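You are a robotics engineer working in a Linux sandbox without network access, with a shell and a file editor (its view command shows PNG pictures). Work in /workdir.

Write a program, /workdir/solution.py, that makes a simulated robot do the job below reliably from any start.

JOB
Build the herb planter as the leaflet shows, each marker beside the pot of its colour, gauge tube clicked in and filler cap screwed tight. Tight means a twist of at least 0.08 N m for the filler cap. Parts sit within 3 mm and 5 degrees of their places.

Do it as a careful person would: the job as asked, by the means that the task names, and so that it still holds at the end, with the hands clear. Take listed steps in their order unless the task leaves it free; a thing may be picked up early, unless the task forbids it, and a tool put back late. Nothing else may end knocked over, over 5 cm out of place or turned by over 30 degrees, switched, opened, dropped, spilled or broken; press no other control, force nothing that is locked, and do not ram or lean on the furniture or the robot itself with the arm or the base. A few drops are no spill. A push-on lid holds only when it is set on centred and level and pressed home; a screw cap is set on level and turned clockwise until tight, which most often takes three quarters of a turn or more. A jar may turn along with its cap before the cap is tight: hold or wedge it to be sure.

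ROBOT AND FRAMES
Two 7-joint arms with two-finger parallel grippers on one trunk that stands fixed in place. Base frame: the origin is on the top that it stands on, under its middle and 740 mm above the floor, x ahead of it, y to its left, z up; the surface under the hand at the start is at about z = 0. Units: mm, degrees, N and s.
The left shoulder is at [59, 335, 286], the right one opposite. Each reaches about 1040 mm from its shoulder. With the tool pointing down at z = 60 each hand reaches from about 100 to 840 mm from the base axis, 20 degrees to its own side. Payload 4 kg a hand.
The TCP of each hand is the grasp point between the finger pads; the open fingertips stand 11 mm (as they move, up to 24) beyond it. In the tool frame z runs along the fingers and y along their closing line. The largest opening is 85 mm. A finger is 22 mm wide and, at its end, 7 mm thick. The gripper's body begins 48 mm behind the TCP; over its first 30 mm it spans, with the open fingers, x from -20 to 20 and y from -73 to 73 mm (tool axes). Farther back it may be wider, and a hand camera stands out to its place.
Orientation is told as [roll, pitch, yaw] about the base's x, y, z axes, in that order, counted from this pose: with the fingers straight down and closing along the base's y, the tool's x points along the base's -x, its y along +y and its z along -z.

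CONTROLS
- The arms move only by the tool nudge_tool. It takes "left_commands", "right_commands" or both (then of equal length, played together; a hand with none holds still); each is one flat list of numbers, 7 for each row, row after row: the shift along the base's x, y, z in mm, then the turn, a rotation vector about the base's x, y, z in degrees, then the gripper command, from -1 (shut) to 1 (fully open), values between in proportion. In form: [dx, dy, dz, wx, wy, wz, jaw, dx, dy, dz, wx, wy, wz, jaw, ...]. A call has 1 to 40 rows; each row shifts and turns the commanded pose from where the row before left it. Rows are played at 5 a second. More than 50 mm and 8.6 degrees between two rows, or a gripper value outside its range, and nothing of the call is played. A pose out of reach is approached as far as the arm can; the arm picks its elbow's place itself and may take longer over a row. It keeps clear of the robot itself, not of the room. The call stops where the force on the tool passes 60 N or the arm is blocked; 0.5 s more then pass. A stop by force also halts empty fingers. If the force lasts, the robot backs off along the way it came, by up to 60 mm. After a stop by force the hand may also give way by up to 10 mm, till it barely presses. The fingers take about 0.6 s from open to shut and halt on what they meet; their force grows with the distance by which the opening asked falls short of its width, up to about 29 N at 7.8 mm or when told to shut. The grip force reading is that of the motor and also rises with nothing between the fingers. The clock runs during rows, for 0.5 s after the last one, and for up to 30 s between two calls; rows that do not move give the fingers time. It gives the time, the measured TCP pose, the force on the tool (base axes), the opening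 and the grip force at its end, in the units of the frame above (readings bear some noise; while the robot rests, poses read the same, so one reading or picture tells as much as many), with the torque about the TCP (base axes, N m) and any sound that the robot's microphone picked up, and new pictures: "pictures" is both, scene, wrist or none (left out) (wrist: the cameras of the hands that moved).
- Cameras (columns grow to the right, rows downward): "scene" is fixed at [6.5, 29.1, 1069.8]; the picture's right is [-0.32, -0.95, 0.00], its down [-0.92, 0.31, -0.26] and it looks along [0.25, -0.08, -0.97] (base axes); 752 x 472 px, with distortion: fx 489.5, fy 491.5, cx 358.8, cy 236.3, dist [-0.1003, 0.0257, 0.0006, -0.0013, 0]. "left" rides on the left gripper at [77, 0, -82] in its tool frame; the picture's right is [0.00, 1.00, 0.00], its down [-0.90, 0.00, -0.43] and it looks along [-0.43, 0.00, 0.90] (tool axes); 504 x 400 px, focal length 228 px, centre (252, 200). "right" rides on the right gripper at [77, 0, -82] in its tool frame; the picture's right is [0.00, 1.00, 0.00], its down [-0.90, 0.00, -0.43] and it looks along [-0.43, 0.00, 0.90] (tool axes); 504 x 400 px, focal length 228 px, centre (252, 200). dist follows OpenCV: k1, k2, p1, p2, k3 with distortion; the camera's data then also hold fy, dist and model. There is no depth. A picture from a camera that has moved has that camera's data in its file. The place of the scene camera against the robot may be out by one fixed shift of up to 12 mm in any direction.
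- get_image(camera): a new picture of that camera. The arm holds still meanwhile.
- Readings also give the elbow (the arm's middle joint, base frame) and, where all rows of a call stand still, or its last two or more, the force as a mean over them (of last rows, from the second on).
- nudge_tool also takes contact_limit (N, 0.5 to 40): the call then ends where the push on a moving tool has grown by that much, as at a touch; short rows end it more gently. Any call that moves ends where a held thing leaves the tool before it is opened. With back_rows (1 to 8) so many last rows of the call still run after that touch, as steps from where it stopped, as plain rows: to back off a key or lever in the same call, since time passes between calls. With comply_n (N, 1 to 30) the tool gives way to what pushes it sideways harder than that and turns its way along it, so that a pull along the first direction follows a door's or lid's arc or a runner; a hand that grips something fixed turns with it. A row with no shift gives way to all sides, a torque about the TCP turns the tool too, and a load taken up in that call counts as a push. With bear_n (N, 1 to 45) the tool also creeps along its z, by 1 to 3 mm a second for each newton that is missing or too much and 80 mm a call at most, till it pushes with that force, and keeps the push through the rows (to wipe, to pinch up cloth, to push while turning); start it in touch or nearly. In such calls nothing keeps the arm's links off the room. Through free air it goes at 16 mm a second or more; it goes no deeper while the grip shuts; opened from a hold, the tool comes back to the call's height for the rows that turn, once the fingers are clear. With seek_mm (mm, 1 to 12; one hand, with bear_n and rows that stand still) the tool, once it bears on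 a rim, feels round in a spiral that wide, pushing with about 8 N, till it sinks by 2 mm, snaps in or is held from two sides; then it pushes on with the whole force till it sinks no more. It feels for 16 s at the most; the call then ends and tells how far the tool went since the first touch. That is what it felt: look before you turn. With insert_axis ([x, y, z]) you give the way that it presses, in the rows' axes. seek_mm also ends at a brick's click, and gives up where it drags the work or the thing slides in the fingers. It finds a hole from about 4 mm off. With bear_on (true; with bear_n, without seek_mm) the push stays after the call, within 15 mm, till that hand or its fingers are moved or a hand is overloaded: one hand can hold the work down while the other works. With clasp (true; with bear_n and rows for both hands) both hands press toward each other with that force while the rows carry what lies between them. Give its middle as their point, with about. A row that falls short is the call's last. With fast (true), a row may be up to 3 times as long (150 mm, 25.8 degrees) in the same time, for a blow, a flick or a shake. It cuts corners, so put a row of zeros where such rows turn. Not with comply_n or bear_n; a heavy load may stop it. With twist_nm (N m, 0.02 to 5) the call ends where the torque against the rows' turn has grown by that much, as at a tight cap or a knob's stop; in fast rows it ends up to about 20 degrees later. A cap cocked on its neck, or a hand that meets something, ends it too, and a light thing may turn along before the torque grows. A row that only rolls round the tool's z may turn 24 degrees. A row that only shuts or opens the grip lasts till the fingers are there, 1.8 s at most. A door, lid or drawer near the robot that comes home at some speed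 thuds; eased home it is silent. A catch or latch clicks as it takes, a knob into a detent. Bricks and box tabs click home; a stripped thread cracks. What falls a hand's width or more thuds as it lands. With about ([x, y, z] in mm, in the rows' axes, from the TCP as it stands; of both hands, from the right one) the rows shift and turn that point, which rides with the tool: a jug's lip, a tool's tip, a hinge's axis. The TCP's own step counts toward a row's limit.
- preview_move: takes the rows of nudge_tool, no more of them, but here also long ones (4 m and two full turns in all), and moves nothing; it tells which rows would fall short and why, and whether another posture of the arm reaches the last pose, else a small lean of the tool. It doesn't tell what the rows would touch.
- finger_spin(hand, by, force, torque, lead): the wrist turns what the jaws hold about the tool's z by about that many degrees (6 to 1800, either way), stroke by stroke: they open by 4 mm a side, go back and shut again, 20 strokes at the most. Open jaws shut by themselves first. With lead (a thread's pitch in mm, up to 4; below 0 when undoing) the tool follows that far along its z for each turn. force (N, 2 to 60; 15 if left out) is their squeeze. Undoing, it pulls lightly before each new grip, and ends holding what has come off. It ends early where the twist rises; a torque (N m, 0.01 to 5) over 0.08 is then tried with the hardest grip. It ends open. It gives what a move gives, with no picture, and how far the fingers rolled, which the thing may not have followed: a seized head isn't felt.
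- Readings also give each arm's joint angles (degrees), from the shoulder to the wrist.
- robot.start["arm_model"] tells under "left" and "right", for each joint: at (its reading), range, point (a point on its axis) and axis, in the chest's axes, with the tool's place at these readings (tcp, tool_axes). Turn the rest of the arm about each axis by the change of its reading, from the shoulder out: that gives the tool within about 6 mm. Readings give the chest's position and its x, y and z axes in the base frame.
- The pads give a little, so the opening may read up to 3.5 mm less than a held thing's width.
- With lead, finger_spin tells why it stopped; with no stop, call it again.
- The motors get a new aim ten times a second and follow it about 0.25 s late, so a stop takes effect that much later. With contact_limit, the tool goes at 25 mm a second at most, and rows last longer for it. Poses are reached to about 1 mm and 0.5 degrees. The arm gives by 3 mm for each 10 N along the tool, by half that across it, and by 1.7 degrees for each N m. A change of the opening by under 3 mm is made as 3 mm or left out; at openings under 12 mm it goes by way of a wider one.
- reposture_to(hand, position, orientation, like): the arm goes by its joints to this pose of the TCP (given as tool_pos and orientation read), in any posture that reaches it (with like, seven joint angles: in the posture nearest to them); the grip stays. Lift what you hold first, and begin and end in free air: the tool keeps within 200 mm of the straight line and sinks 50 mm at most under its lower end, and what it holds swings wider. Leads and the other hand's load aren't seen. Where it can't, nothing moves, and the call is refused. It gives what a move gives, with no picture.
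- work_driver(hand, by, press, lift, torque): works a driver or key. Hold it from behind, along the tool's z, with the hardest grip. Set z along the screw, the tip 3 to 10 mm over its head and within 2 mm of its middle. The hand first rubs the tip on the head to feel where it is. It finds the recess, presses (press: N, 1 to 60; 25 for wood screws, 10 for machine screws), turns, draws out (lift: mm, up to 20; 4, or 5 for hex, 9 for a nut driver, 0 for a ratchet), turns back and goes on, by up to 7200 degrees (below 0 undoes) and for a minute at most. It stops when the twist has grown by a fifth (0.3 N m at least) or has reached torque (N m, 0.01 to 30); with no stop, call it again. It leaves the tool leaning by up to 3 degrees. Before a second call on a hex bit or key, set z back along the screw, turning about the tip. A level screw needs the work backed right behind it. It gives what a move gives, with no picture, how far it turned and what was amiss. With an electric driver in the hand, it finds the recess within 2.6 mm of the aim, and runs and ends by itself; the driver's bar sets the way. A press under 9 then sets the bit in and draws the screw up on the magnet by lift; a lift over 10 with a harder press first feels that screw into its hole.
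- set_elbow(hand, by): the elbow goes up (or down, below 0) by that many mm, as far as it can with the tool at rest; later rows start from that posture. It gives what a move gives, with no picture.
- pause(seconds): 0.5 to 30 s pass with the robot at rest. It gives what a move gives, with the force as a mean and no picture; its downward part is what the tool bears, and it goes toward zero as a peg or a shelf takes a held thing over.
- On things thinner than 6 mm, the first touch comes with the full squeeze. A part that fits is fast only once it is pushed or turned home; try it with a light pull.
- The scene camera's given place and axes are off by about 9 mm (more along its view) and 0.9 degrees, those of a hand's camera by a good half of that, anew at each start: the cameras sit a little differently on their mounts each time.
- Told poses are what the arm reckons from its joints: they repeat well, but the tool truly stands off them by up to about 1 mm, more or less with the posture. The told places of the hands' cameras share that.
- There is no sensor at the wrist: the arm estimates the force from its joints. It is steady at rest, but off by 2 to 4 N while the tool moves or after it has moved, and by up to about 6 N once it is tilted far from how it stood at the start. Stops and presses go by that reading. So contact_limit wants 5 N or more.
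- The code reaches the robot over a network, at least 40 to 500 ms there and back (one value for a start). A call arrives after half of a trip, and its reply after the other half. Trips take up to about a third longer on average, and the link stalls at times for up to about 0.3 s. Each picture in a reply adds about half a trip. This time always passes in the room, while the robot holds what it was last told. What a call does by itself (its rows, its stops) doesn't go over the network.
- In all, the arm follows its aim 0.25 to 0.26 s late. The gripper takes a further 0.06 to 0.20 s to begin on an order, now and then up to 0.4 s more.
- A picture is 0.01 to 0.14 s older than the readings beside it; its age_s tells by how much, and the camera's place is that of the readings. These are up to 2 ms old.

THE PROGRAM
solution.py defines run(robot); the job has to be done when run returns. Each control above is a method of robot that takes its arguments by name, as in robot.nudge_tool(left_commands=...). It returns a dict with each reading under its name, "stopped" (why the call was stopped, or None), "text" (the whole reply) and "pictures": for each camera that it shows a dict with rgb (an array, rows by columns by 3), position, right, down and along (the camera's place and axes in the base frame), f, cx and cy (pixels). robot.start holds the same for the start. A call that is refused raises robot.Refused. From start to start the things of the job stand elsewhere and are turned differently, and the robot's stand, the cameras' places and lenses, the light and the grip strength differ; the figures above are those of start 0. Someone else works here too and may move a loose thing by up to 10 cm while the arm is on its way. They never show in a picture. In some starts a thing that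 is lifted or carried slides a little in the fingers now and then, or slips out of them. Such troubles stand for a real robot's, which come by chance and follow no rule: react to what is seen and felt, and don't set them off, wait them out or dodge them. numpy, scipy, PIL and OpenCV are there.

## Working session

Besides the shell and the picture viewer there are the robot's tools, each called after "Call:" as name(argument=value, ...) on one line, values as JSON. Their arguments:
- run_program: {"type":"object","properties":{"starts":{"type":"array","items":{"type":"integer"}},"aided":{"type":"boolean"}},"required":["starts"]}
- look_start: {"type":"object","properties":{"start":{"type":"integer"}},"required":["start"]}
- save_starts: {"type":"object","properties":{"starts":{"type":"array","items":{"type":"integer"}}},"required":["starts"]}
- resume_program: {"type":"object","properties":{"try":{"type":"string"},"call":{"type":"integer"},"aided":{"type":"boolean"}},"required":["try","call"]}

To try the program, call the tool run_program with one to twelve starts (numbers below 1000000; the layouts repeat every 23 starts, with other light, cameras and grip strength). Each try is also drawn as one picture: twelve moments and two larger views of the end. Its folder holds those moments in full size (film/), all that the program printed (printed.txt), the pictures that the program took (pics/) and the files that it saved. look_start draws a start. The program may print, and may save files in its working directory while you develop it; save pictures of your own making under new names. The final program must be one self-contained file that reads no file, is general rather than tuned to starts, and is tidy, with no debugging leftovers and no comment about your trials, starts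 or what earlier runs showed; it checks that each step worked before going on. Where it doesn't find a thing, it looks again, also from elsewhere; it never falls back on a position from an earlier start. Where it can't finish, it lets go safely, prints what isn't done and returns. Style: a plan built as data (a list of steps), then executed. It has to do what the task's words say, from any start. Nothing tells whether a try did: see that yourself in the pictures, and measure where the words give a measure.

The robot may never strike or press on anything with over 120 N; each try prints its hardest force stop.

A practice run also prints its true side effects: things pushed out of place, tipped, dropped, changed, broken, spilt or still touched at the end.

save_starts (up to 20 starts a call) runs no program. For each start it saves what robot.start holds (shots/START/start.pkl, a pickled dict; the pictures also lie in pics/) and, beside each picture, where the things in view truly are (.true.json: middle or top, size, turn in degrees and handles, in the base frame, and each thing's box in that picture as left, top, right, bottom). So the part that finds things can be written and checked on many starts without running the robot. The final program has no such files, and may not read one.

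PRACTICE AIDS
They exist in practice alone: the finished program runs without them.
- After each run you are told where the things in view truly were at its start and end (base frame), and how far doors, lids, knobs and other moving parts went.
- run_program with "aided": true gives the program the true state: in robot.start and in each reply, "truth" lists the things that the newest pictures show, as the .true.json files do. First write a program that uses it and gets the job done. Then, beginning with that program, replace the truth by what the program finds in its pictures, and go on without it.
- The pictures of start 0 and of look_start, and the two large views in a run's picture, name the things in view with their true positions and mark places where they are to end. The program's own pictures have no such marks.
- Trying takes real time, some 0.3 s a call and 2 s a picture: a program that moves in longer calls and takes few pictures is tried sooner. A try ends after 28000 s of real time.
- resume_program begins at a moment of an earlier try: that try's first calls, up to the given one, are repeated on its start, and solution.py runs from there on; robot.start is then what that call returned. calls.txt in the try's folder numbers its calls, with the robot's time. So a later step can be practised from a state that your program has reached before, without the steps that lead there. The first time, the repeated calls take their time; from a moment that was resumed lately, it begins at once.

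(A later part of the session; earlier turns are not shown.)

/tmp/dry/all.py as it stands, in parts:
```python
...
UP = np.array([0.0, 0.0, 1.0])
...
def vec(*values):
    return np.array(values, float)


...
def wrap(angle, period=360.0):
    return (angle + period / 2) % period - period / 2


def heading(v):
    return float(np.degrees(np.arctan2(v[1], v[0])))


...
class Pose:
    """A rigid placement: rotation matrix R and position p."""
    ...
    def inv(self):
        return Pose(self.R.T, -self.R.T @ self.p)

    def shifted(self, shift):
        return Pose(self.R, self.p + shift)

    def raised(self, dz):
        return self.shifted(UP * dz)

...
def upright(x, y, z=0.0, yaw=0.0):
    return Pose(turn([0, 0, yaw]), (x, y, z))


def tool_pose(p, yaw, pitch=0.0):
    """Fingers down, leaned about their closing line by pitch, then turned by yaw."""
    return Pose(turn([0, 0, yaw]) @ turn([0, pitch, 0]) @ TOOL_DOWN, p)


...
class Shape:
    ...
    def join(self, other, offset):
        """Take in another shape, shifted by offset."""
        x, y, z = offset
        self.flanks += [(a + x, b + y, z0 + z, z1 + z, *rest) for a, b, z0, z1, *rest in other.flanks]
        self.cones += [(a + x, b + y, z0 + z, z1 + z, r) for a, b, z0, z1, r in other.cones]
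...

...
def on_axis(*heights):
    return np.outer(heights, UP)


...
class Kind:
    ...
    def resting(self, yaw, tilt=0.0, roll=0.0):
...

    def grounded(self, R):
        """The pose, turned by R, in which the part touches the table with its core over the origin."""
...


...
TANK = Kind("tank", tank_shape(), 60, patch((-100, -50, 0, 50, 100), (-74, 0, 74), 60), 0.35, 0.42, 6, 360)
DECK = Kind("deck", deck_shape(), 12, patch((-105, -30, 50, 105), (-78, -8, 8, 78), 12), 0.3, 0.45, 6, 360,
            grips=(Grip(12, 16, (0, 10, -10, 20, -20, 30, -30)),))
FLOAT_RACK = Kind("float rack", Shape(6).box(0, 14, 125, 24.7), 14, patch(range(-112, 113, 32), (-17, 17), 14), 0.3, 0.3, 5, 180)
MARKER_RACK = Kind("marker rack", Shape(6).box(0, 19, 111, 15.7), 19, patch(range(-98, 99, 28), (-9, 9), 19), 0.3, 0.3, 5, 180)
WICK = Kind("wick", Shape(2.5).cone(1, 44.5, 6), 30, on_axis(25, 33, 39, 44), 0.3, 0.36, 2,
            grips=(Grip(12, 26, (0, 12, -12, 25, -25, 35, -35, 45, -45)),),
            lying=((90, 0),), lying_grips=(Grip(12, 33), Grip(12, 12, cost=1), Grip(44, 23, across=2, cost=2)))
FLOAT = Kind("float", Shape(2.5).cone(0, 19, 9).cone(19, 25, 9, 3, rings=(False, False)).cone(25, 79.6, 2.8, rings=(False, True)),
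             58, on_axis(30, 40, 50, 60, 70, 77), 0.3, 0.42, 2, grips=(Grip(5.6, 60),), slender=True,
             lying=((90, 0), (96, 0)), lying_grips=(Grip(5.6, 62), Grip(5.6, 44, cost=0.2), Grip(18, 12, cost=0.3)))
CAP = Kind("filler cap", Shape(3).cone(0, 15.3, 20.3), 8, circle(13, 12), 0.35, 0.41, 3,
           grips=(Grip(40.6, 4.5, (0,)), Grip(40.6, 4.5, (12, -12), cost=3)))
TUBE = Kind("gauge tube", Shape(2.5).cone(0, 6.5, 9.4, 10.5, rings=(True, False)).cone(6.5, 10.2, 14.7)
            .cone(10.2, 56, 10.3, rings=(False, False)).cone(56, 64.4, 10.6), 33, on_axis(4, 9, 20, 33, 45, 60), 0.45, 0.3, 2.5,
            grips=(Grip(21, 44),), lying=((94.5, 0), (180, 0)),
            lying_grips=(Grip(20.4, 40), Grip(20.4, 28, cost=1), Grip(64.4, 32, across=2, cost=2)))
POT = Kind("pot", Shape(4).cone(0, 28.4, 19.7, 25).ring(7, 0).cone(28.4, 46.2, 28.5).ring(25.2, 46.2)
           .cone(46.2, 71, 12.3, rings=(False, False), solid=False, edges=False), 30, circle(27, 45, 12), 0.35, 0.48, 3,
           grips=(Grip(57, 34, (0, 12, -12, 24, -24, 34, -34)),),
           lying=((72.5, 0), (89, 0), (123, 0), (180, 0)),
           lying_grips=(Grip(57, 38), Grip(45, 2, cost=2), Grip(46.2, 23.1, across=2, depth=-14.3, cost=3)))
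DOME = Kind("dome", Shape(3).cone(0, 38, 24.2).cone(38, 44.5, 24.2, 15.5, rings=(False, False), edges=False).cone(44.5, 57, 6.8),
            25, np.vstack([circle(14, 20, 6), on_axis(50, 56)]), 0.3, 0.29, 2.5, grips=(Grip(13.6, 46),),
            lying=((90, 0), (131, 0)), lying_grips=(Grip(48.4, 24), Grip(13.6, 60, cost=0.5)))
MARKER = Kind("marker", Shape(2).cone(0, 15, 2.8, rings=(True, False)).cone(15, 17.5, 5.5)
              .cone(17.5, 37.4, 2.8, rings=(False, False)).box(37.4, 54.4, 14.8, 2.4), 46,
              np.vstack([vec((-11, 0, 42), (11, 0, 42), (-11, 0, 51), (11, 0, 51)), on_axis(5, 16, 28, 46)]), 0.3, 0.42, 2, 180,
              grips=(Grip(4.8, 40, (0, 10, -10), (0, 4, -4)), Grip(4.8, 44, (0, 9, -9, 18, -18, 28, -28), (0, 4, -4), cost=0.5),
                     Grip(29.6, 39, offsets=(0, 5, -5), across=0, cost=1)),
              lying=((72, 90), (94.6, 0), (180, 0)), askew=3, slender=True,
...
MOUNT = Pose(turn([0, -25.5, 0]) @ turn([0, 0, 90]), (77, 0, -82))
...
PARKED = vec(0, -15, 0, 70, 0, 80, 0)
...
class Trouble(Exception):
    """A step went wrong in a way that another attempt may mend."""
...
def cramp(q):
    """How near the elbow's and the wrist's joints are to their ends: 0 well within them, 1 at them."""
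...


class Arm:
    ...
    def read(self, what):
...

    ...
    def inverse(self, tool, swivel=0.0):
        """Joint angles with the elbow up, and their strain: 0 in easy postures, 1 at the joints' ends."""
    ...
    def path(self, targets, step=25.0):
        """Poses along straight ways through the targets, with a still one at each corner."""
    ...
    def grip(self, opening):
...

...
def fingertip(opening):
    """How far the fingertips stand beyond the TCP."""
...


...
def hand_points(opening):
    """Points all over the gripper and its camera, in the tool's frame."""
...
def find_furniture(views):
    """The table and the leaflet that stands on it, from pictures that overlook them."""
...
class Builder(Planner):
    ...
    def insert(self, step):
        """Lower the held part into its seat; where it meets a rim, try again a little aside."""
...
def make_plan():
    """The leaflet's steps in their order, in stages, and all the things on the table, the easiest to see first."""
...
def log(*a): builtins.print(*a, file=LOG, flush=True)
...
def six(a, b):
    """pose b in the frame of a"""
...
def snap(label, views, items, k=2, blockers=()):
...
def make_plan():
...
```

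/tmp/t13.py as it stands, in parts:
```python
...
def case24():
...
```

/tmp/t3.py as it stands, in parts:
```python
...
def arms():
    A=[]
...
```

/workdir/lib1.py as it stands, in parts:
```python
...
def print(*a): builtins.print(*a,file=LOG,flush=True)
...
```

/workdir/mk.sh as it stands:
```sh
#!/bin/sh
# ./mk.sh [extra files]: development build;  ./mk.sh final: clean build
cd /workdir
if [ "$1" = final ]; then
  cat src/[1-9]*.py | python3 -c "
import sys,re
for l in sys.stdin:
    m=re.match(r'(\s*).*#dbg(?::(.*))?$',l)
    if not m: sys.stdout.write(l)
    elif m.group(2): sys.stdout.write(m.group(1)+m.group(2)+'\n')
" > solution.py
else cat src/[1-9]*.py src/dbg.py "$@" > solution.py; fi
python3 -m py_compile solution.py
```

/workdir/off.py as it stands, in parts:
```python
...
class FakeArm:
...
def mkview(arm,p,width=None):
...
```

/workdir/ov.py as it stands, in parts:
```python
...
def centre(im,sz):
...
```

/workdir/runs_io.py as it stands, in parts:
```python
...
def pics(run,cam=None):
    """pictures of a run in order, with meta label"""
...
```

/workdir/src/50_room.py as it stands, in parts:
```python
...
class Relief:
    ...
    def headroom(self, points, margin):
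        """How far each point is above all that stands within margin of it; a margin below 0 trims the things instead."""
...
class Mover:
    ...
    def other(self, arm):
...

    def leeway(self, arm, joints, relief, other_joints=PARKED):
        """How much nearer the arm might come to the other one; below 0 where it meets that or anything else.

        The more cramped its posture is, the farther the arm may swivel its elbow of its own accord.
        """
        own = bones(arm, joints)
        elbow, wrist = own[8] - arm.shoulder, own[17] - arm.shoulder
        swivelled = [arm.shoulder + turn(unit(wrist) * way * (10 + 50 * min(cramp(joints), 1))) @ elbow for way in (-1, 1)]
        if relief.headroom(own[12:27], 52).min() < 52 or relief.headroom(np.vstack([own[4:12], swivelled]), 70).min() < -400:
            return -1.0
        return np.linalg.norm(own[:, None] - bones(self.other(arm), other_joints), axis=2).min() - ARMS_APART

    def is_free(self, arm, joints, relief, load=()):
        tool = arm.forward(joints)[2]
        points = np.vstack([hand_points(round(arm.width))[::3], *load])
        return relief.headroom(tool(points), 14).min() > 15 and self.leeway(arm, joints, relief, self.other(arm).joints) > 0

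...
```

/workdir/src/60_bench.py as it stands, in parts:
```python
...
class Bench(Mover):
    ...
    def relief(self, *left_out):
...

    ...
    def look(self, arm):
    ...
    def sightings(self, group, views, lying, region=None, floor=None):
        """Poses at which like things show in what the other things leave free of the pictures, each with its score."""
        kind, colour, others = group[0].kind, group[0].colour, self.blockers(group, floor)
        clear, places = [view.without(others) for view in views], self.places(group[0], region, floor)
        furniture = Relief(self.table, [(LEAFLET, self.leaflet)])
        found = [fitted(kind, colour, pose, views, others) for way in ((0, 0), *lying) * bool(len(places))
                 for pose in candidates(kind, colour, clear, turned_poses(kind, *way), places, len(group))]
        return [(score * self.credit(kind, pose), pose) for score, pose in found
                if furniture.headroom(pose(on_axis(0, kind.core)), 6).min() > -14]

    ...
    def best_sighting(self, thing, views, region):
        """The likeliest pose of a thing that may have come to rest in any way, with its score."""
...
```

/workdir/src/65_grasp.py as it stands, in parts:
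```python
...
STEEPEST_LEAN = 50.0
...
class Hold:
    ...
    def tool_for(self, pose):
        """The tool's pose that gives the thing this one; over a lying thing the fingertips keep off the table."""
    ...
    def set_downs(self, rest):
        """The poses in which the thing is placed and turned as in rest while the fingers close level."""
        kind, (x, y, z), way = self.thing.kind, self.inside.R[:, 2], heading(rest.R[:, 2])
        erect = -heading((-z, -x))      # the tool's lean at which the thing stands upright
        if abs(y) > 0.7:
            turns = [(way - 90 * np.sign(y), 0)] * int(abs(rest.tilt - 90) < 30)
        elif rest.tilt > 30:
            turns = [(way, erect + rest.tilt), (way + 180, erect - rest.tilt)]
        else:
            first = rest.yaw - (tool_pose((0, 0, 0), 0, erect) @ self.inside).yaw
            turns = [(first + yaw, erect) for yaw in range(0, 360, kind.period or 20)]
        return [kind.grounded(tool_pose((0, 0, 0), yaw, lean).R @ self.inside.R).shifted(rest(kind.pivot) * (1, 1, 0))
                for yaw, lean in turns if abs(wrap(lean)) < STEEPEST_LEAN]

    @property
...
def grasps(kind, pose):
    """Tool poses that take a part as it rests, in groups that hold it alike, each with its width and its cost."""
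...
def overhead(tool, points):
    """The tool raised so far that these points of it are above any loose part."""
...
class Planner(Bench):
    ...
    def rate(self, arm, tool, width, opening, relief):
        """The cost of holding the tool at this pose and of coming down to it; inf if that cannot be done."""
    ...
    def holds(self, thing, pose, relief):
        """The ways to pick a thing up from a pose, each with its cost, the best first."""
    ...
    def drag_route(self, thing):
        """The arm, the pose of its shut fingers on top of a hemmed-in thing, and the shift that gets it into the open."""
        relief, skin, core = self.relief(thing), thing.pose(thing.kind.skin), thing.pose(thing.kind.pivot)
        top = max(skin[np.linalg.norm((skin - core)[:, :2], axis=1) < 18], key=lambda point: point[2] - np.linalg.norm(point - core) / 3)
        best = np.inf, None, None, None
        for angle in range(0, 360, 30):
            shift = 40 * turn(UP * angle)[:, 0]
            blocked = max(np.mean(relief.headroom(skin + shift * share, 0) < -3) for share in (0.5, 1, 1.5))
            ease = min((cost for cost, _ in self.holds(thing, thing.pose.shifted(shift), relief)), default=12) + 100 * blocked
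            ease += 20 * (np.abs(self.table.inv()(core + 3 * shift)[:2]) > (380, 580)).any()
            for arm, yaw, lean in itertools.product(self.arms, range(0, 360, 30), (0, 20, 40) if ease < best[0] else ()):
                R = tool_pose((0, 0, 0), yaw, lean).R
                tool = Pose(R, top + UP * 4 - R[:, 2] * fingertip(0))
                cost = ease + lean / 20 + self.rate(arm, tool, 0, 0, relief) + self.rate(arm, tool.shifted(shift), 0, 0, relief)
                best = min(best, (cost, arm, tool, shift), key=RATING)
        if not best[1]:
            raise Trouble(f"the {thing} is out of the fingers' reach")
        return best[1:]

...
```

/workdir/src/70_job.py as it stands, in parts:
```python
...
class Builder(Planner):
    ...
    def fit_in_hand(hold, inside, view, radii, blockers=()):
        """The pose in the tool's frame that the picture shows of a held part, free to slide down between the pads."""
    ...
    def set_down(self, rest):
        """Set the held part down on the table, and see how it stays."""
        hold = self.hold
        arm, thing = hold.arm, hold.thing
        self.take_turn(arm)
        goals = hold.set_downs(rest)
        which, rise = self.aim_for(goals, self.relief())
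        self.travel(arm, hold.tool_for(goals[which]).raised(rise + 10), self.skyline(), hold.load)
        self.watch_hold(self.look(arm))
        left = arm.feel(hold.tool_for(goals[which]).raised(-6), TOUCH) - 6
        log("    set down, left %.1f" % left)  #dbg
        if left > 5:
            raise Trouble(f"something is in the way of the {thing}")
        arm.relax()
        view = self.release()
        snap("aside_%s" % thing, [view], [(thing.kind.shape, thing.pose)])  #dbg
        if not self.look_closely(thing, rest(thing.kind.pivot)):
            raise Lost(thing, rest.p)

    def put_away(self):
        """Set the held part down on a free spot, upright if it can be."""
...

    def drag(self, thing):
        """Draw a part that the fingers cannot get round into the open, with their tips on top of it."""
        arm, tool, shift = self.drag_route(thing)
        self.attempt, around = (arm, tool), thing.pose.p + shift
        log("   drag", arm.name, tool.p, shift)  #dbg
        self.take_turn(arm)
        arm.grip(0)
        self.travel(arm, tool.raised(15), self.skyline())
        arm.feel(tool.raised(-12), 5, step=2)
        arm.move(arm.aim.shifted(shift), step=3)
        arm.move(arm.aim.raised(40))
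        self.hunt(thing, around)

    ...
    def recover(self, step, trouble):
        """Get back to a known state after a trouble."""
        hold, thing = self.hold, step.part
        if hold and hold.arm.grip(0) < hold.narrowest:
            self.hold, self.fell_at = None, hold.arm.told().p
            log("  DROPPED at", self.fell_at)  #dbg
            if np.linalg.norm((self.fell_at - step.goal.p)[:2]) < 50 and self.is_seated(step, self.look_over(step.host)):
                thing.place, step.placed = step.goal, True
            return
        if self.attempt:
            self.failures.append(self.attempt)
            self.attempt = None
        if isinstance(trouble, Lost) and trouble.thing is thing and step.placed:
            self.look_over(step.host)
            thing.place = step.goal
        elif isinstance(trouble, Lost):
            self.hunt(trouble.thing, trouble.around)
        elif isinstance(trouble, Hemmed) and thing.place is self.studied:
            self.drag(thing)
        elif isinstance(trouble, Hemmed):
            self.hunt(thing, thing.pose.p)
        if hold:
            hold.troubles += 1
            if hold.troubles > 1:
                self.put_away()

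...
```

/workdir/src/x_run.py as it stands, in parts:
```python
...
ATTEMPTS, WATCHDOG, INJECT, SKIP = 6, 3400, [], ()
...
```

View /workdir/v/a.png

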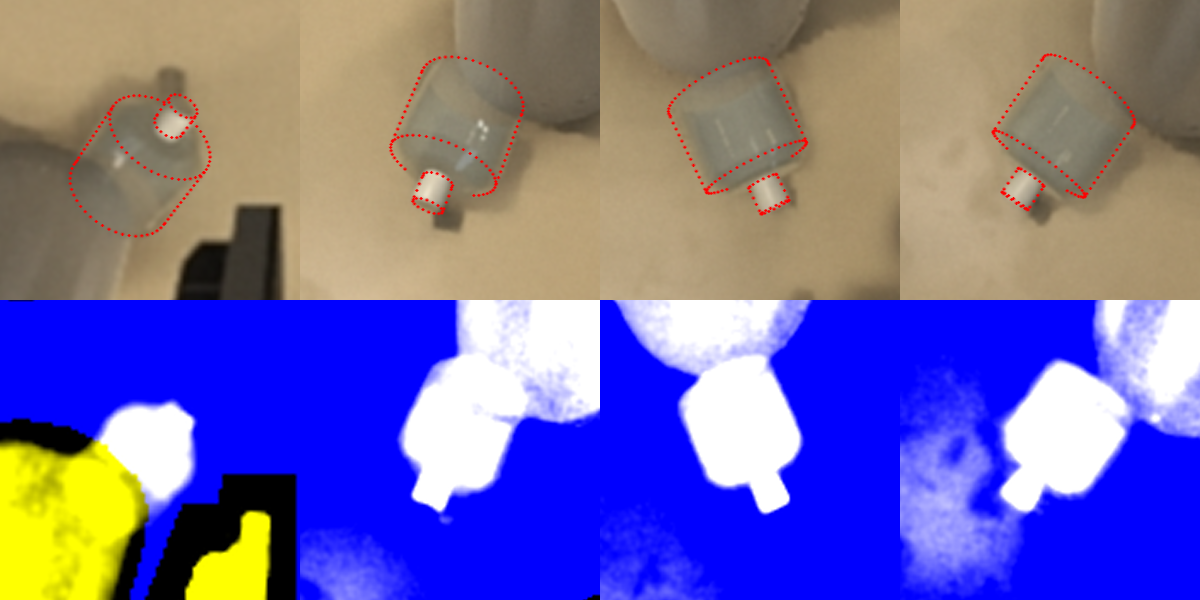

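```bash
cd /workdir && cat > ed.py <<'E'
def sub(f,a,b):
    s=open('/workdir/src/'+f).read(); assert s.count(a)==1,(f,a,s.count(a)); open('/workdir/src/'+f,'w').write(s.replace(a,b))
E
python3 - <<'E'
from ed import sub
sub('60_bench.py',"pose(on_axis(0, kind.core)), 6)","pose(on_axis(kind.core / 2, kind.core)), 6)")
sub('50_room.py','''    def leeway(self, arm, joints, relief, other_joints=PARKED):
        """How much nearer the arm might come to the other one; below 0 where it meets that or anything else.

        The more cramped its posture is, the farther the arm may swivel its elbow of its own accord.
        """''','''    def leeway(self, arm, joints, relief, other_joints=PARKED, swivel=50):
        """How much nearer the arm might come to the other one; below 0 where it meets that or anything else.

        In straight moves the arm may swivel its elbow of its own accord, the farther the more cramped its posture is.
        """''')
sub('50_room.py',"(10 + 50 * min(cramp(joints), 1))","(10 + swivel * min(cramp(joints), 1))")
sub('50_room.py',"self.leeway(arm, joints, relief, self.other(arm).joints) > 0","self.leeway(arm, joints, relief, self.other(arm).joints, 0) > 0")
sub('65_grasp.py','''        return [kind.grounded(tool_pose((0, 0, 0), yaw, lean).R @ self.inside.R).shifted(rest(kind.pivot) * (1, 1, 0))
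                for yaw, lean in turns if abs(wrap(lean)) < STEEPEST_LEAN]
''','''        poses = [kind.grounded(tool_pose((0, 0, 0), yaw, lean).R @ self.inside.R).shifted(rest(kind.pivot) * (1, 1, 0))
                 for yaw, lean in turns if abs(wrap(lean)) < STEEPEST_LEAN]
        return [pose for pose in poses if not kind.period or abs(abs(pose.R[2, 0]) - abs(rest.R[2, 0])) < 0.6]
''')
sub('70_job.py','''        if left > 5:
            raise Trouble(f"something is in the way''','''        if left > 10:
            raise Trouble(f"something is in the way''')
sub('70_job.py','''        if hold and hold.arm.grip(0) < hold.narrowest:
            self.hold,''','''        if hold and 3 < hold.arm.grip(0) < hold.narrowest:
            return self.let_down()
        if hold and hold.arm.width < hold.narrowest:
            self.hold,''')
sub('70_job.py','''    def drag(self, thing):''','''    def let_down(self):
        """Put away a part that has slipped and hangs on in the fingers by a thinner end."""
        hold, view = self.hold, self.look(self.hold.arm)
        hold.width, hold.level = hold.arm.width, False
        slid = [view.tool.inv() @ (view.tool @ hold.inside).raised(-depth) for depth in range(0, 48, 4)]
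        hold.inside = hold.seen = max((self.fit_in_hand(hold, inside, view, (8, 6, 4, 3, 2)) for inside in slid), key=lambda fit: fit[1])[0]
        log("  HANGS by", hold.width, six(slid[0], hold.inside))  #dbg
        snap("hangs_%s" % hold.thing, [view], [(hold.thing.kind.shape, view.tool @ hold.inside)])  #dbg
        self.put_away()

    def drag(self, thing):''')
E
cat > /tmp/t15.py <<'E'
exec(open('/tmp/t13.py').read().split("if __name__")[0])
exec(open('/tmp/t3.py').read().split("for k,((run")[0].split("class Rb")[1].join(["class Rb",""]))
b,thing,views,_,T=case24()
sc,pose=b.best_sighting(thing,views,(vec(*T['centre']),60)); print(sc,pose(DOME.pivot),heading(pose.R[:,2]),pose.tilt)
b.arms=arms(); thing.place=pose; relief=b.relief(thing)
print([(round(c,1),h.arm.name,h.width,round(180-h.tool_for(pose).tilt)) for c,h in b.holds(thing,pose,relief)[:8]])
for tools,width,cost in grasps(DOME,pose):
    t=tools[0]; a=b.arms[0]; q,st=a.inverse(t); hand=np.vstack([hand_points(round(width)),hand_points(round(width+9))]); ab=overhead(t,hand); qa,sa=a.inverse(ab)
    fingers,body=t(hand[hand[:,2]>-35]),t(hand[hand[:,2]<=-35])
    if relief.headroom(body,6).min()>0: print(width,t.R[:,2].round(2),t.R[:,0].round(2),'st %.1f %.1f'%(st,sa),'lee %.0f %.0f'%(b.leeway(a,q,relief),b.leeway(a,qa,relief)),'f %.0f b %.0f above %.0f'%(relief.headroom(fingers,0).min(),relief.headroom(body,6).min(),relief.headroom(ab(hand),14).min()),q)
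try: print(b.drag_route(thing))
except Trouble as e: print(e)
E
timeout 200 python3 /tmp/t15.py
```

```text
0.3385115696728162 [114.13 270.79  24.27] -41.51017672449404 89.99999980956865
[(np.float64(1.1), 'left', 13.6, 40), (np.float64(1.5), 'right', 13.6, 30), (np.float64(1.6), 'left', 48.4, 40), (np.float64(1.6), 'right', 13.6, 40), (np.float64(1.8), 'right', 13.6, 20), (np.float64(2.2), 'right', 13.6, 10), (np.float64(2.3), 'right', 13.6, 50), (np.float64(2.3), 'left', 13.6, 30)]
48.4 [-0.57  0.51 -0.64] [ 0.48 -0.43 -0.77] st 0.5 0.3 lee 142 60 f 11 b 4 above 104 [ 61.42  57.55   0.    95.33 -79.35  49.44 -35.78]
48.4 [-0.48  0.43 -0.77] [ 0.57 -0.51 -0.64] st 0.3 0.0 lee 119 56 f 11 b 19 above 105 [ 65.79  53.56   0.    93.65 -67.5   41.63 -51.12]
48.4 [-0.37  0.33 -0.87] [ 0.65 -0.57 -0.5 ] st 0.0 0.0 lee 89 43 f 12 b 44 above 110 [ 70.6   51.22   0.    90.15 -49.64  37.44 -72.07]
48.4 [-0.26  0.23 -0.94] [ 0.7  -0.62 -0.34] st 0.0 0.0 lee 54 21 f 13 b 53 above 110 [ 75.57  50.72   0.    84.92 -29.16  38.68 -95.01]
48.4 [-0.13  0.12 -0.98] [ 0.74 -0.65 -0.17] st 0.0 0.0 lee 14 -3 f 14 b 69 above -193 [  80.41   52.05    0.     78.05  -11.99   45.2  -113.81]
48.4 [-0.48  0.43 -0.77] [-0.57  0.51  0.64] st 0.3 0.0 lee 53 -7 f 11 b 19 above -149 [ 65.79  53.56   0.    93.65 -67.5   41.63 128.88]
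48.4 [-0.57  0.51 -0.64] [-0.48  0.43  0.77] st 0.5 0.3 lee 71 16 f 11 b 9 above 97 [ 61.42  57.55   0.    95.33 -79.35  49.44 144.22]
13.6 [-0.57  0.51 -0.64] [ 0.48 -0.43 -0.77] st 0.4 0.3 lee 165 86 f 11 b 6 above 110 [ 57.06  56.87   0.    96.92 -76.53  51.16 -34.1 ]
13.6 [-0.48  0.43 -0.77] [ 0.57 -0.51 -0.64] st 0.2 0.0 lee 146 83 f 11 b 29 above 110 [ 61.62  52.56   0.    95.85 -66.13  43.2  -48.19]
13.6 [-0.37  0.33 -0.87] [ 0.65 -0.57 -0.5 ] st 0.0 0.0 lee 120 72 f 12 b 52 above 110 [ 66.7   49.85   0.    93.03 -50.04  38.29 -67.67]
13.6 [-0.26  0.23 -0.94] [ 0.7  -0.62 -0.34] st 0.0 0.0 lee 87 56 f 13 b 61 above 110 [ 71.99  48.94   0.    88.56 -30.41  38.28 -90.1 ]
13.6 [-0.13  0.12 -0.98] [ 0.74 -0.65 -0.17] st 0.0 0.0 lee 49 32 f 14 b 64 above 110 [  77.2    49.86    0.     82.54  -12.79   43.48 -109.73]
13.6 [ 0.  0. -1.] [ 0.75 -0.66  0.  ] st 0.0 0.0 lee 5 5 f 16 b 69 above 110 [  82.08   52.53    0.     75.05   -0.     52.42 -123.59]
13.6 [-0.37  0.33 -0.87] [-0.65  0.57  0.5 ] st 0.0 0.0 lee 59 6 f 12 b 60 above 110 [ 66.7   49.85   0.    93.03 -50.04  38.29 112.33]
13.6 [-0.48  0.43 -0.77] [-0.57  0.51  0.64] st 0.2 0.0 lee 76 29 f 11 b 61 above 110 [ 61.62  52.56   0.    95.85 -66.13  43.2  131.81]
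13.6 [-0.57  0.51 -0.64] [-0.48  0.43  0.77] st 0.5 0.3 lee 97 53 f 11 b 53 above 110 [ 57.06  56.87   0.    96.92 -76.53  51.16 145.9 ]
13.6 [-0.65  0.57 -0.5 ] [-0.37  0.33  0.87] st 0.7 0.4 lee 120 76 f 11 b 40 above 110 [ 48.06  62.83  -8.14  96.2  -77.77  54.41 154.16]
the dome is out of the fingers' reach
```

```bash
cd /workdir && cat >> /tmp/t15.py <<'E'
skin,core=thing.pose(DOME.skin),thing.pose(DOME.pivot)
top = max(skin[np.linalg.norm((skin - core)[:, :2], axis=1) < 18], key=lambda point: point[2] - np.linalg.norm(point - core) / 3); print(top)
for yaw in range(0,360,30):
  for lean in (20,40):
    R=tool_pose((0,0,0),yaw,lean).R; t=Pose(R,top+UP*4-R[:,2]*fingertip(0)); a=b.arms[0]; q,st=a.inverse(t); hand=hand_points(0); ab=overhead(t,hand); qa,sa=a.inverse(ab)
    fingers,body=t(hand[hand[:,2]>-35]),t(hand[hand[:,2]<=-35])
    print(yaw,lean,t.R[:,2].round(2),'st %.1f %.1f'%(st,sa),'lee %.0f %.0f'%(b.leeway(a,q,relief),b.leeway(a,qa,relief)),'f %.0f b %.0f above %.0f'%(relief.headroom(fingers,0).min(),relief.headroom(body,6).min(),relief.headroom(ab(hand),14).min()),b.rate(a,t,0,0,relief))
E
timeout 200 python3 /tmp/t15.py | tail -25
```

```text
[115.11 269.92  48.47]
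0 20 [-0.34  0.   -0.94] st 0.0 0.0 lee 5 -41 f 49 b -245 above -222 inf
0 40 [-0.64  0.   -0.77] st 0.0 0.0 lee 27 -8 f 45 b -219 above -147 inf
30 20 [-0.3  -0.17 -0.94] st 0.3 0.6 lee -1 -1 f -292 b -279 above -228 inf
30 40 [-0.56 -0.32 -0.77] st 1.6 1.8 lee 23 -12 f 45 b -243 above -228 inf
60 20 [-0.17 -0.3  -0.94] st 0.9 1.2 lee -1 -1 f -308 b -283 above -257 inf
60 40 [-0.32 -0.56 -0.77] st 2.7 2.9 lee -1 -1 f -318 b -302 above -256 inf
90 20 [-0.   -0.34 -0.94] st 1.1 1.4 lee -1 -1 f -314 b -283 above -265 inf
90 40 [-0.   -0.64 -0.77] st 3.0 3.2 lee -1 -1 f -330 b -302 above -269 inf
120 20 [ 0.17 -0.3  -0.94] st 0.8 1.0 lee -1 -1 f -314 b -283 above -257 inf
120 40 [ 0.32 -0.56 -0.77] st 2.5 2.6 lee -1 -1 f -330 b -302 above -269 inf
150 20 [ 0.3  -0.17 -0.94] st 0.6 0.6 lee -1 -1 f -314 b -283 above -257 inf
150 40 [ 0.56 -0.32 -0.77] st 1.1 1.2 lee -1 -1 f -330 b -302 above -263 inf
180 20 [ 0.34 -0.   -0.94] st 0.7 0.7 lee -1 -1 f -314 b -283 above -265 inf
180 40 [ 0.64 -0.   -0.77] st 1.3 1.3 lee -1 -1 f -330 b -302 above -269 inf
210 20 [ 0.3   0.17 -0.94] st 0.6 0.6 lee -1 -1 f -306 b -283 above -249 inf
210 40 [ 0.56  0.32 -0.77] st 1.3 1.3 lee -1 -1 f -313 b -302 above -263 inf
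240 20 [ 0.17  0.3  -0.94] st 0.3 0.3 lee -1 -1 f -290 b -274 above -228 inf
240 40 [ 0.32  0.56 -0.77] st 1.1 0.8 lee -1 -1 f 45 b -243 above -224 inf
270 20 [ 0.    0.34 -0.94] st 0.5 0.0 lee -1 -43 f 49 b -241 above -222 inf
270 40 [ 0.    0.64 -0.77] st 1.8 1.6 lee -1 -1 f 45 b -219 above -147 inf
300 20 [-0.17  0.3  -0.94] st 0.0 0.0 lee -0 -50 f 49 b -237 above -157 inf
300 40 [-0.32  0.56 -0.77] st 0.7 0.3 lee -1 -1 f 45 b 98 above -131 inf
330 20 [-0.3   0.17 -0.94] st 0.0 0.0 lee 0 -49 f 49 b -237 above -161 inf
330 40 [-0.56  0.32 -0.77] st 0.0 0.0 lee 32 -3 f 45 b 69 above -131 inf
```

```bash
cd /workdir && python3 - <<'E'
from ed import sub
sub('65_grasp.py',"(0, 20, 40) if ease","(0, 20, -20, 40, -40) if ease")
E
cat > /tmp/t16.py <<'E'
import sys; sys.path.insert(0,'/workdir')
from off import *
import pickle
P=[p for p in pics('022_start40') if p['label']=='park']
views=[mkview(FakeArm(p['hand']),dict(p),85) for p in P]
table,leaflet=find_furniture(views)
def at(v,u,w,z):
    c=v.camera; d=c.R@vec((u/1.5-v.centre[0])/v.focal,(w/1.5-v.centre[1])/v.focal,1); return c.p+d*(z-c.p[2])/d[2]
R,L=views; o=756
_,things=make_plan()
def ang(a,b): return heading(b-a)
fr=(at(R,275,292,14),at(R,397,287,14)); mr=(at(L,1034-o,261,19),at(L,1142-o,260,19))
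tube=(at(R,163,248,14),at(R,176,272,14))
W=iter([(455,-78),(433,187),(536,-212),(649,-161)]); D=iter([(618,453),(179,372),(274,538),tuple(at(L,1064-o,319,30)[:2])])
pots=dict(green=(392,284),purple=(191,281),yellow=(305,235),orange=(297,369)); M=dict(green=(433,372,0,-157),purple=(372,526,0,146),yellow=(383,365,0,156),orange=(*at(L,1108-o,202,30)[:2],0,20))
for t in things:
    k=t.kind
    t.place={TANK:lambda:upright(290,56,0,172),DECK:lambda:upright(181,-164,0,-174),FLOAT_RACK:lambda:upright(*((fr[0]+fr[1])/2)[:2],0,ang(*fr)),MARKER_RACK:lambda:upright(*((mr[0]+mr[1])/2)[:2],0,ang(*mr)),
      POT:lambda:upright(*pots[t.colour]),CAP:lambda:upright(*at(R,118,255,14)[:2]),FLOAT:lambda:upright(*at(R,363,288,14)[:2],3),DOME:lambda:upright(*next(D)),WICK:lambda:upright(*next(W)),
      TUBE:lambda:TUBE.resting(ang(tube[1],tube[0])+90,94.5).shifted((tube[0]+tube[1])/2*(1,1,0)),MARKER:lambda:upright(*M[t.colour])}[k]()
    print(t,t.place.p.round())
s=dict(table=(table.R,table.p),leaflet=(leaflet.R,leaflet.p),n=0,arms=[(MOUNT.R,MOUNT.p,vec(.3,0),85)]*2,things=[((t.place.R,t.place.p),None,False) for t in things])
pickle.dump(s,open('/workdir/runs/022_start40/state00.pkl','wb'))
E
python3 /tmp/t16.py | tr '\n' ';'; timeout 200 python3 dry.py 022_start40; grep -E "stopover|visit:|refuge" /tmp/dry/022_start40.txt
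```

```text
tank [290.  56.   0.];deck [ 181. -164.    0.];float rack [ 420. -246.    0.];marker rack [479. 421.   0.];green pot [392. 284.   0.];purple pot [191. 281.   0.];yellow pot [305. 235.   0.];orange pot [297. 369.   0.];filler cap [488. 187.   0.];float [ 423. -300.    3.];dome [618. 453.   0.];dome [179. 372.   0.];dome [274. 538.   0.];dome [364. 468.   0.];gauge tube [449.  71.  16.];green marker [433. 372.   0.];purple marker [372. 526.   0.];yellow marker [383. 365.   0.];orange marker [590. 380.   0.];wick [455. -78.   0.];wick [433. 187.   0.];wick [ 536. -212.    0.];wick [ 649. -161.    0.];The planter is built.
022_start40 19s sim 913 strain 0.9 END 345 912.8483021287155 undone [] 0.4 0.0 0.1 0.0 0.1 0.5 2.0 inf 2.4 0.8 3.1 0.0 2.4 0.1 3.2 0.8 0.6 1.9 2.1 2.3 6.6
     STEP 6 filler cap  TROUBLE the hand has no room to turn the filler cap
   stopover cost 3.21 [ 245.2 -149.5   15.6] yaw 90 tilt 94
```

```bash
cd /workdir && cat > /tmp/o.py <<'E'
RESUME, LAST = None, 99
_run2 = run
def run(robot):
    global RESUME, LAST, INJECT
    t = robot.start['t']
    if 600 < t < 800: RESUME, LAST = ('022_start26', 9), 9
    elif t > 900: RESUME, LAST = ('022_start24', 13), 12
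    _run2(robot)
E
./mk.sh src/x_run.py /tmp/o.py; grep -E "^(261|359) " runs/022_start26/calls.txt runs/022_start24/calls.txt
```

```text
runs/022_start26/calls.txt:261 685.4 s nudge_tool
runs/022_start26/calls.txt:359 992.1 s reposture_to
runs/022_start24/calls.txt:261 723.3 s nudge_tool
runs/022_start24/calls.txt:359 950.7 s get_image
```

Call:
resume_program(try="022_start26", call=261, aided=true)

```text
start 26: the program ran to its end; ended at 795 s after 40 calls; force stops 0; side effects: none; picture: runs/023_start26/film.png
truly, at the start (base frame, mm): planter tank middle [291.0, -150.0, 30.0], turned -92.0 degrees; planter deck middle [275.0, -406.0, 16.0], turned 165.0 degrees; wick middle [542.0, -410.0, 23.0], turned -160.0 degrees; green herb pot middle [368.0, 28.0, 36.0], turned -161.0 degrees; clear dome middle [131.0, 240.0, 29.0], turned 37.0 degrees; green marker middle [423.0, 168.0, 33.0], turned -89.0 degrees; wick middle [580.0, -423.0, 23.0], turned 84.0 degrees; purple herb pot middle [133.0, 104.0, 36.0], turned -146.0 degrees; clear dome middle [211.0, 379.0, 29.0], turned 122.0 degrees; purple marker middle [369.0, 242.0, 28.0], turned 64.0 degrees; wick middle [447.0, -607.0, 23.0], turned -98.0 degrees; yellow herb pot middle [132.0, 2.0, 36.0], turned 12.0 degrees; clear dome middle [277.0, 227.0, 29.0], turned 163.0 degrees; yellow marker middle [483.0, 48.0, 28.0], turned 61.0 degrees; wick middle [487.0, -279.0, 23.0], turned 7.0 degrees; orange herb pot middle [235.0, 48.0, 36.0], turned 34.0 degrees
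truly, at the end (base frame, mm): planter tank middle [292.0, -151.0, 30.0], turned -92.0 degrees; planter deck middle [292.0, -151.0, 69.0], turned -92.0 degrees; wick middle [252.0, -159.0, 27.0], turned -87.0 degrees; green herb pot middle [334.0, -84.0, 73.0], turned -178.0 degrees; green marker middle [423.0, 168.0, 33.0], turned -89.0 degrees; wick middle [255.0, -80.0, 27.0], turned 127.0 degrees; purple herb pot middle [332.0, -163.0, 73.0], turned -5.0 degrees; clear dome middle [211.0, 379.0, 29.0], turned 122.0 degrees; purple marker middle [369.0, 242.0, 28.0], turned 64.0 degrees; yellow herb pot middle [132.0, 2.0, 36.0], turned 12.0 degrees; clear dome middle [277.0, 227.0, 29.0], turned 163.0 degrees; yellow marker middle [483.0, 48.0, 28.0], turned 61.0 degrees; clear dome middle [601.0, 273.0, 29.0], turned 41.0 degrees; orange marker middle [577.0, 135.0, 28.0], turned 178.0 degrees; level float middle [334.0, -230.0, 45.0], turned -77.0 degrees; gauge tube middle [334.0, -231.0, 91.0], turned 94.0 degrees
```

Call:
resume_program(try="022_start24", call=359, aided=true)

```text
start 24: the program ran to its end; ended at 1041 s after 30 calls; force stops 0; side effects: none; picture: runs/024_start24/film.png
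truly, at the start (base frame, mm): planter tank middle [264.0, -223.0, 30.0], turned -30.0 degrees; planter deck middle [189.0, -540.0, 16.0], turned 54.0 degrees; wick middle [592.0, -495.0, 23.0], turned 147.0 degrees; green herb pot middle [372.0, -9.0, 36.0], turned -87.0 degrees; clear dome middle [173.0, -43.0, 29.0], turned 91.0 degrees; green marker middle [504.0, 132.0, 32.0], turned 33.0 degrees; wick middle [412.0, -496.0, 23.0], turned 142.0 degrees; purple herb pot middle [159.0, 100.0, 36.0], turned -102.0 degrees; clear dome middle [225.0, 302.0, 29.0], turned 156.0 degrees; purple marker middle [675.0, 138.0, 28.0], turned 121.0 degrees; wick middle [421.0, -562.0, 23.0], turned 32.0 degrees; yellow herb pot middle [274.0, 27.0, 36.0], turned -137.0 degrees; clear dome middle [362.0, 265.0, 29.0], turned -159.0 degrees; yellow marker middle [480.0, 13.0, 28.0], turned -138.0 degrees; wick middle [583.0, -457.0, 23.0], turned -173.0 degrees; orange herb pot middle [383.0, 123.0, 36.0], turned -62.0 degrees
truly, at the end (base frame, mm): planter tank middle [264.0, -223.0, 30.0], turned -30.0 degrees; planter deck middle [264.0, -223.0, 69.0], turned -31.0 degrees; green herb pot middle [223.0, -153.0, 73.0], turned -132.0 degrees; clear dome middle [173.0, -43.0, 29.0], turned 91.0 degrees; green marker middle [504.0, 132.0, 32.0], turned 33.0 degrees; purple herb pot middle [292.0, -194.0, 73.0], turned -171.0 degrees; clear dome middle [225.0, 302.0, 29.0], turned 156.0 degrees; purple marker middle [675.0, 138.0, 28.0], turned 121.0 degrees; yellow herb pot middle [182.0, -223.0, 73.0], turned 43.0 degrees; clear dome middle [362.0, 265.0, 29.0], turned -159.0 degrees; yellow marker middle [480.0, 13.0, 28.0], turned -138.0 degrees; orange herb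 pot middle [251.0, -264.0, 73.0], turned -77.0 degrees; clear dome middle [117.0, 267.0, 24.0], turned 51.0 degrees; orange marker middle [617.0, 122.0, 28.0], turned -32.0 degrees; gauge tube middle [354.0, -224.0, 91.0], turned 7.0 degrees; filler cap middle [311.0, -297.0, 73.0], turned 158.0 degrees
Giving up: the right arm has no free way.
Not done: dome, dome, dome, dome, green marker, purple marker, yellow marker, orange marker.
```

```bash
cd /workdir; cut -c1-200 runs/023_start26/log.txt | grep -v truth | head -40; echo; cut -c1-220 runs/024_start24/log.txt | grep -v truth | head -60
```

```text
STEP 9 purple pot call 261 t 685 cpu 1 real 873
   direct cost 4.24
   left at [131.4 103.5   0.1] tilt 0 lean 34 width 57 opening 77.0 [-36.3  36.7   0.  133.7  42.2  40.6  11.5]
    refit purple pot 1 share 0.79 moved [1.7 0.9 0.5 0.  0.  0. ] z 0.6
    colours ['green 0.00', 'purple 0.79', 'yellow 0.00', 'orange 0.00']
    refit purple pot 2 share 0.78 moved [0.2 0.  0.5 0.  0.  0. ] z 1.1
    shut on 57.5 28.8 left 0.1 [ 0.5 -0.4  0.1 -0.1  0.1  0.2]
    in hand support 0.63 y -0.2 [ 0.   0.  -0.4  0.   0.   0. ]
      [269 nudge_tool t=705] stopped in row 4 (left hand): the held thing left the tool; the commanded pose is now the measured one
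  TROUBLE the left arm was stopped: stopped in row 4 (left hand): the held thing left the tool; the commanded pose is now the measured one
  HANGS by 31.3 [  2.8   0.8 -24.1  -0.1   0.5  -0. ]
    goal cost 0.50 rise 7 [-65.9  42.5   0.  102.6  44.8  50.7  46.9]
    held 0.80 / 0.80 width 31.3 [-0.3 -0.1 -0.1 -0.   0.1  0. ]
      [275 nudge_tool t=715] stopped in row 8 (left hand): TOUCH
    set down, left 1.2
    open T -0.22
   sighted purple pot 4 0.88 [  81.5 -138.8   29.9] -0 0 | 0.36 [  81.5 -138.8   44.1] 0 180 | 0.31 [  81.5 -138.7   44.4] -0 179
   direct cost 4.10
   left at [  81.5 -138.8   -0.1] tilt 0 lean 12 width 57 opening 77.0 [-79.7  38.5   0.  106.4  21.2  32.8  92. ]
    refit purple pot 1 share 0.82 moved [ 0.2  0.2  0.5 -0.   0.   0. ] z 0.4
    colours ['green 0.00', 'purple 0.82', 'yellow 0.00', 'orange 0.00']
    refit purple pot 2 share 0.79 moved [ 0.1 -0.1  0.2 -0.   0.   0. ] z 0.6
    shut on 56.4 28.9 left 0.1 [ 0.2  0.   0.3 -0.1 -0.1 -0. ]
    in hand support 0.66 y -0.2 [-0.   0.   0.3  0.  -0.  -0. ]
    goal cost 3.42 rise 35 [ -66.4   41.5    0.    89.3  -13.6   42.1 -121. ]
    held 0.66 / 0.66 width 56.4 [-0.   0.  -0.1  0.  -0.  -0. ]
    refit deck 1 share 0.74 moved [-0.7  0.1 -0.1  0.   0.  -0.2] z 53.0
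    check purple pot 1 share 0.18 judge 0.00 [ 0.3 -0.9 -0.6  0.6 -0.   0. ]
    empty False
    held 0.71 / 0.71 width 56.4 [-0.   0.  -0.1 -0.  -0.  -0. ]
    refit deck 2 share 0.71 moved [-0.   0.1  0.1  0.   0.  -0. ] z 53.0
    foot seen off by [ 0.  -0.   0.3]
      [299 nudge_tool t=791] stopped in row 15 (left hand): TOUCH
    lowered [0. 0. 0.] left 1.0 off [-0.3  0.2  1. ] F [-1.6  0.9  0.3]
    open T 0.01
    check purple pot 1 share 0.74 judge 0.74 [-0.6  0.7  0.2  0.1  0.2 -0. ]
END 301 794.9 undone ['yellow pot', 'orange pot', 'dome', 'dome', 'dome', 'dome', 'green marker', 'purple marker', 'yellow marker', 'orange marker']

STEP 12 dome call 359 t 951 cpu 1 real 1471
  TROUBLE the fingers have no room round the dome
   sighted dome 3 0.35 [114.3 270.2  23.5] 50 90 | 0.31 [112.7 270.5  21.6] 50 93 | 0.30 [108.2 275.3  24.1] 149 90
   sighted dome 4 0.36 [114.3 270.7  24.5] 50 90 | 0.32 [114.4 270.7  25.6] 50 95 | 0.29 [110.6 273.1  24.6] 0 0
   direct cost 2.07
   stopover cost 3.69 [120.8 188.3   0. ] yaw 0 tilt 0
   right at [ 95.1 286.8  24.5] tilt 90 lean 50 width 13.6 opening 33.6 [ 56.9  57.3   0.   95.2 -74.2  52.2 144.6]
    refit dome 1 share 0.37 moved [-0.8 -0.2 -0.3 -0.  -0.5  0. ] z 24.3
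    refit dome 2 share 0.35 moved [-0.3 -1.5 -0.1  0.   1.3  0. ] z 22.8
    shut on 13.7 36.7 left -0.9 [ 0.5 -0.1  1.4 -0.   0.2  0.1]
    in hand support 0.23 y 0.4 [-0.1 -2.7 -0.7 -1.1  0.  -0. ]
    goal cost 0.95 rise 7 [ 61.1  53.1   0.   83.9 -42.   65.3 -45.2]
   back to refuge [150.2 240.4  57.2] [149.5 239.4 140.5]
  TROUBLE the right arm has no free way
    goal cost 0.82 rise 13 [ 80.8  28.6   0.  120.6  26.2  66.3  20.6]
  TROUBLE the right arm has no free way
    goal cost 0.92 rise 7 [ 61.9  61.5   0.   63.  -30.6  83.8 -40.7]
  TROUBLE the right arm has no free way
    goal cost 0.93 rise 7 [ 58.4  54.6   0.   80.2 -40.1  68.2 -45.3]
  TROUBLE the right arm has no free way
    goal cost 0.93 rise 7 [ 56.7  48.4   0.   96.6 -53.8  52.7 -46.1]
  TROUBLE the right arm has no free way
GIVEN UP the right arm has no free way
    goal cost 0.93 rise 7 [ 56.7  48.4   0.   96.6 -53.8  52.7 -46.1]
    goal cost 0.93 rise 7 [ 56.7  48.4   0.   96.6 -53.8  52.7 -46.1]
      [385 nudge_tool t=1028] stopped in row 38 (right hand): TOUCH
    open T 0.32
END 389 1040.7 undone ['dome', 'dome', 'dome', 'dome', 'green marker', 'purple marker', 'yellow marker', 'orange marker']
```

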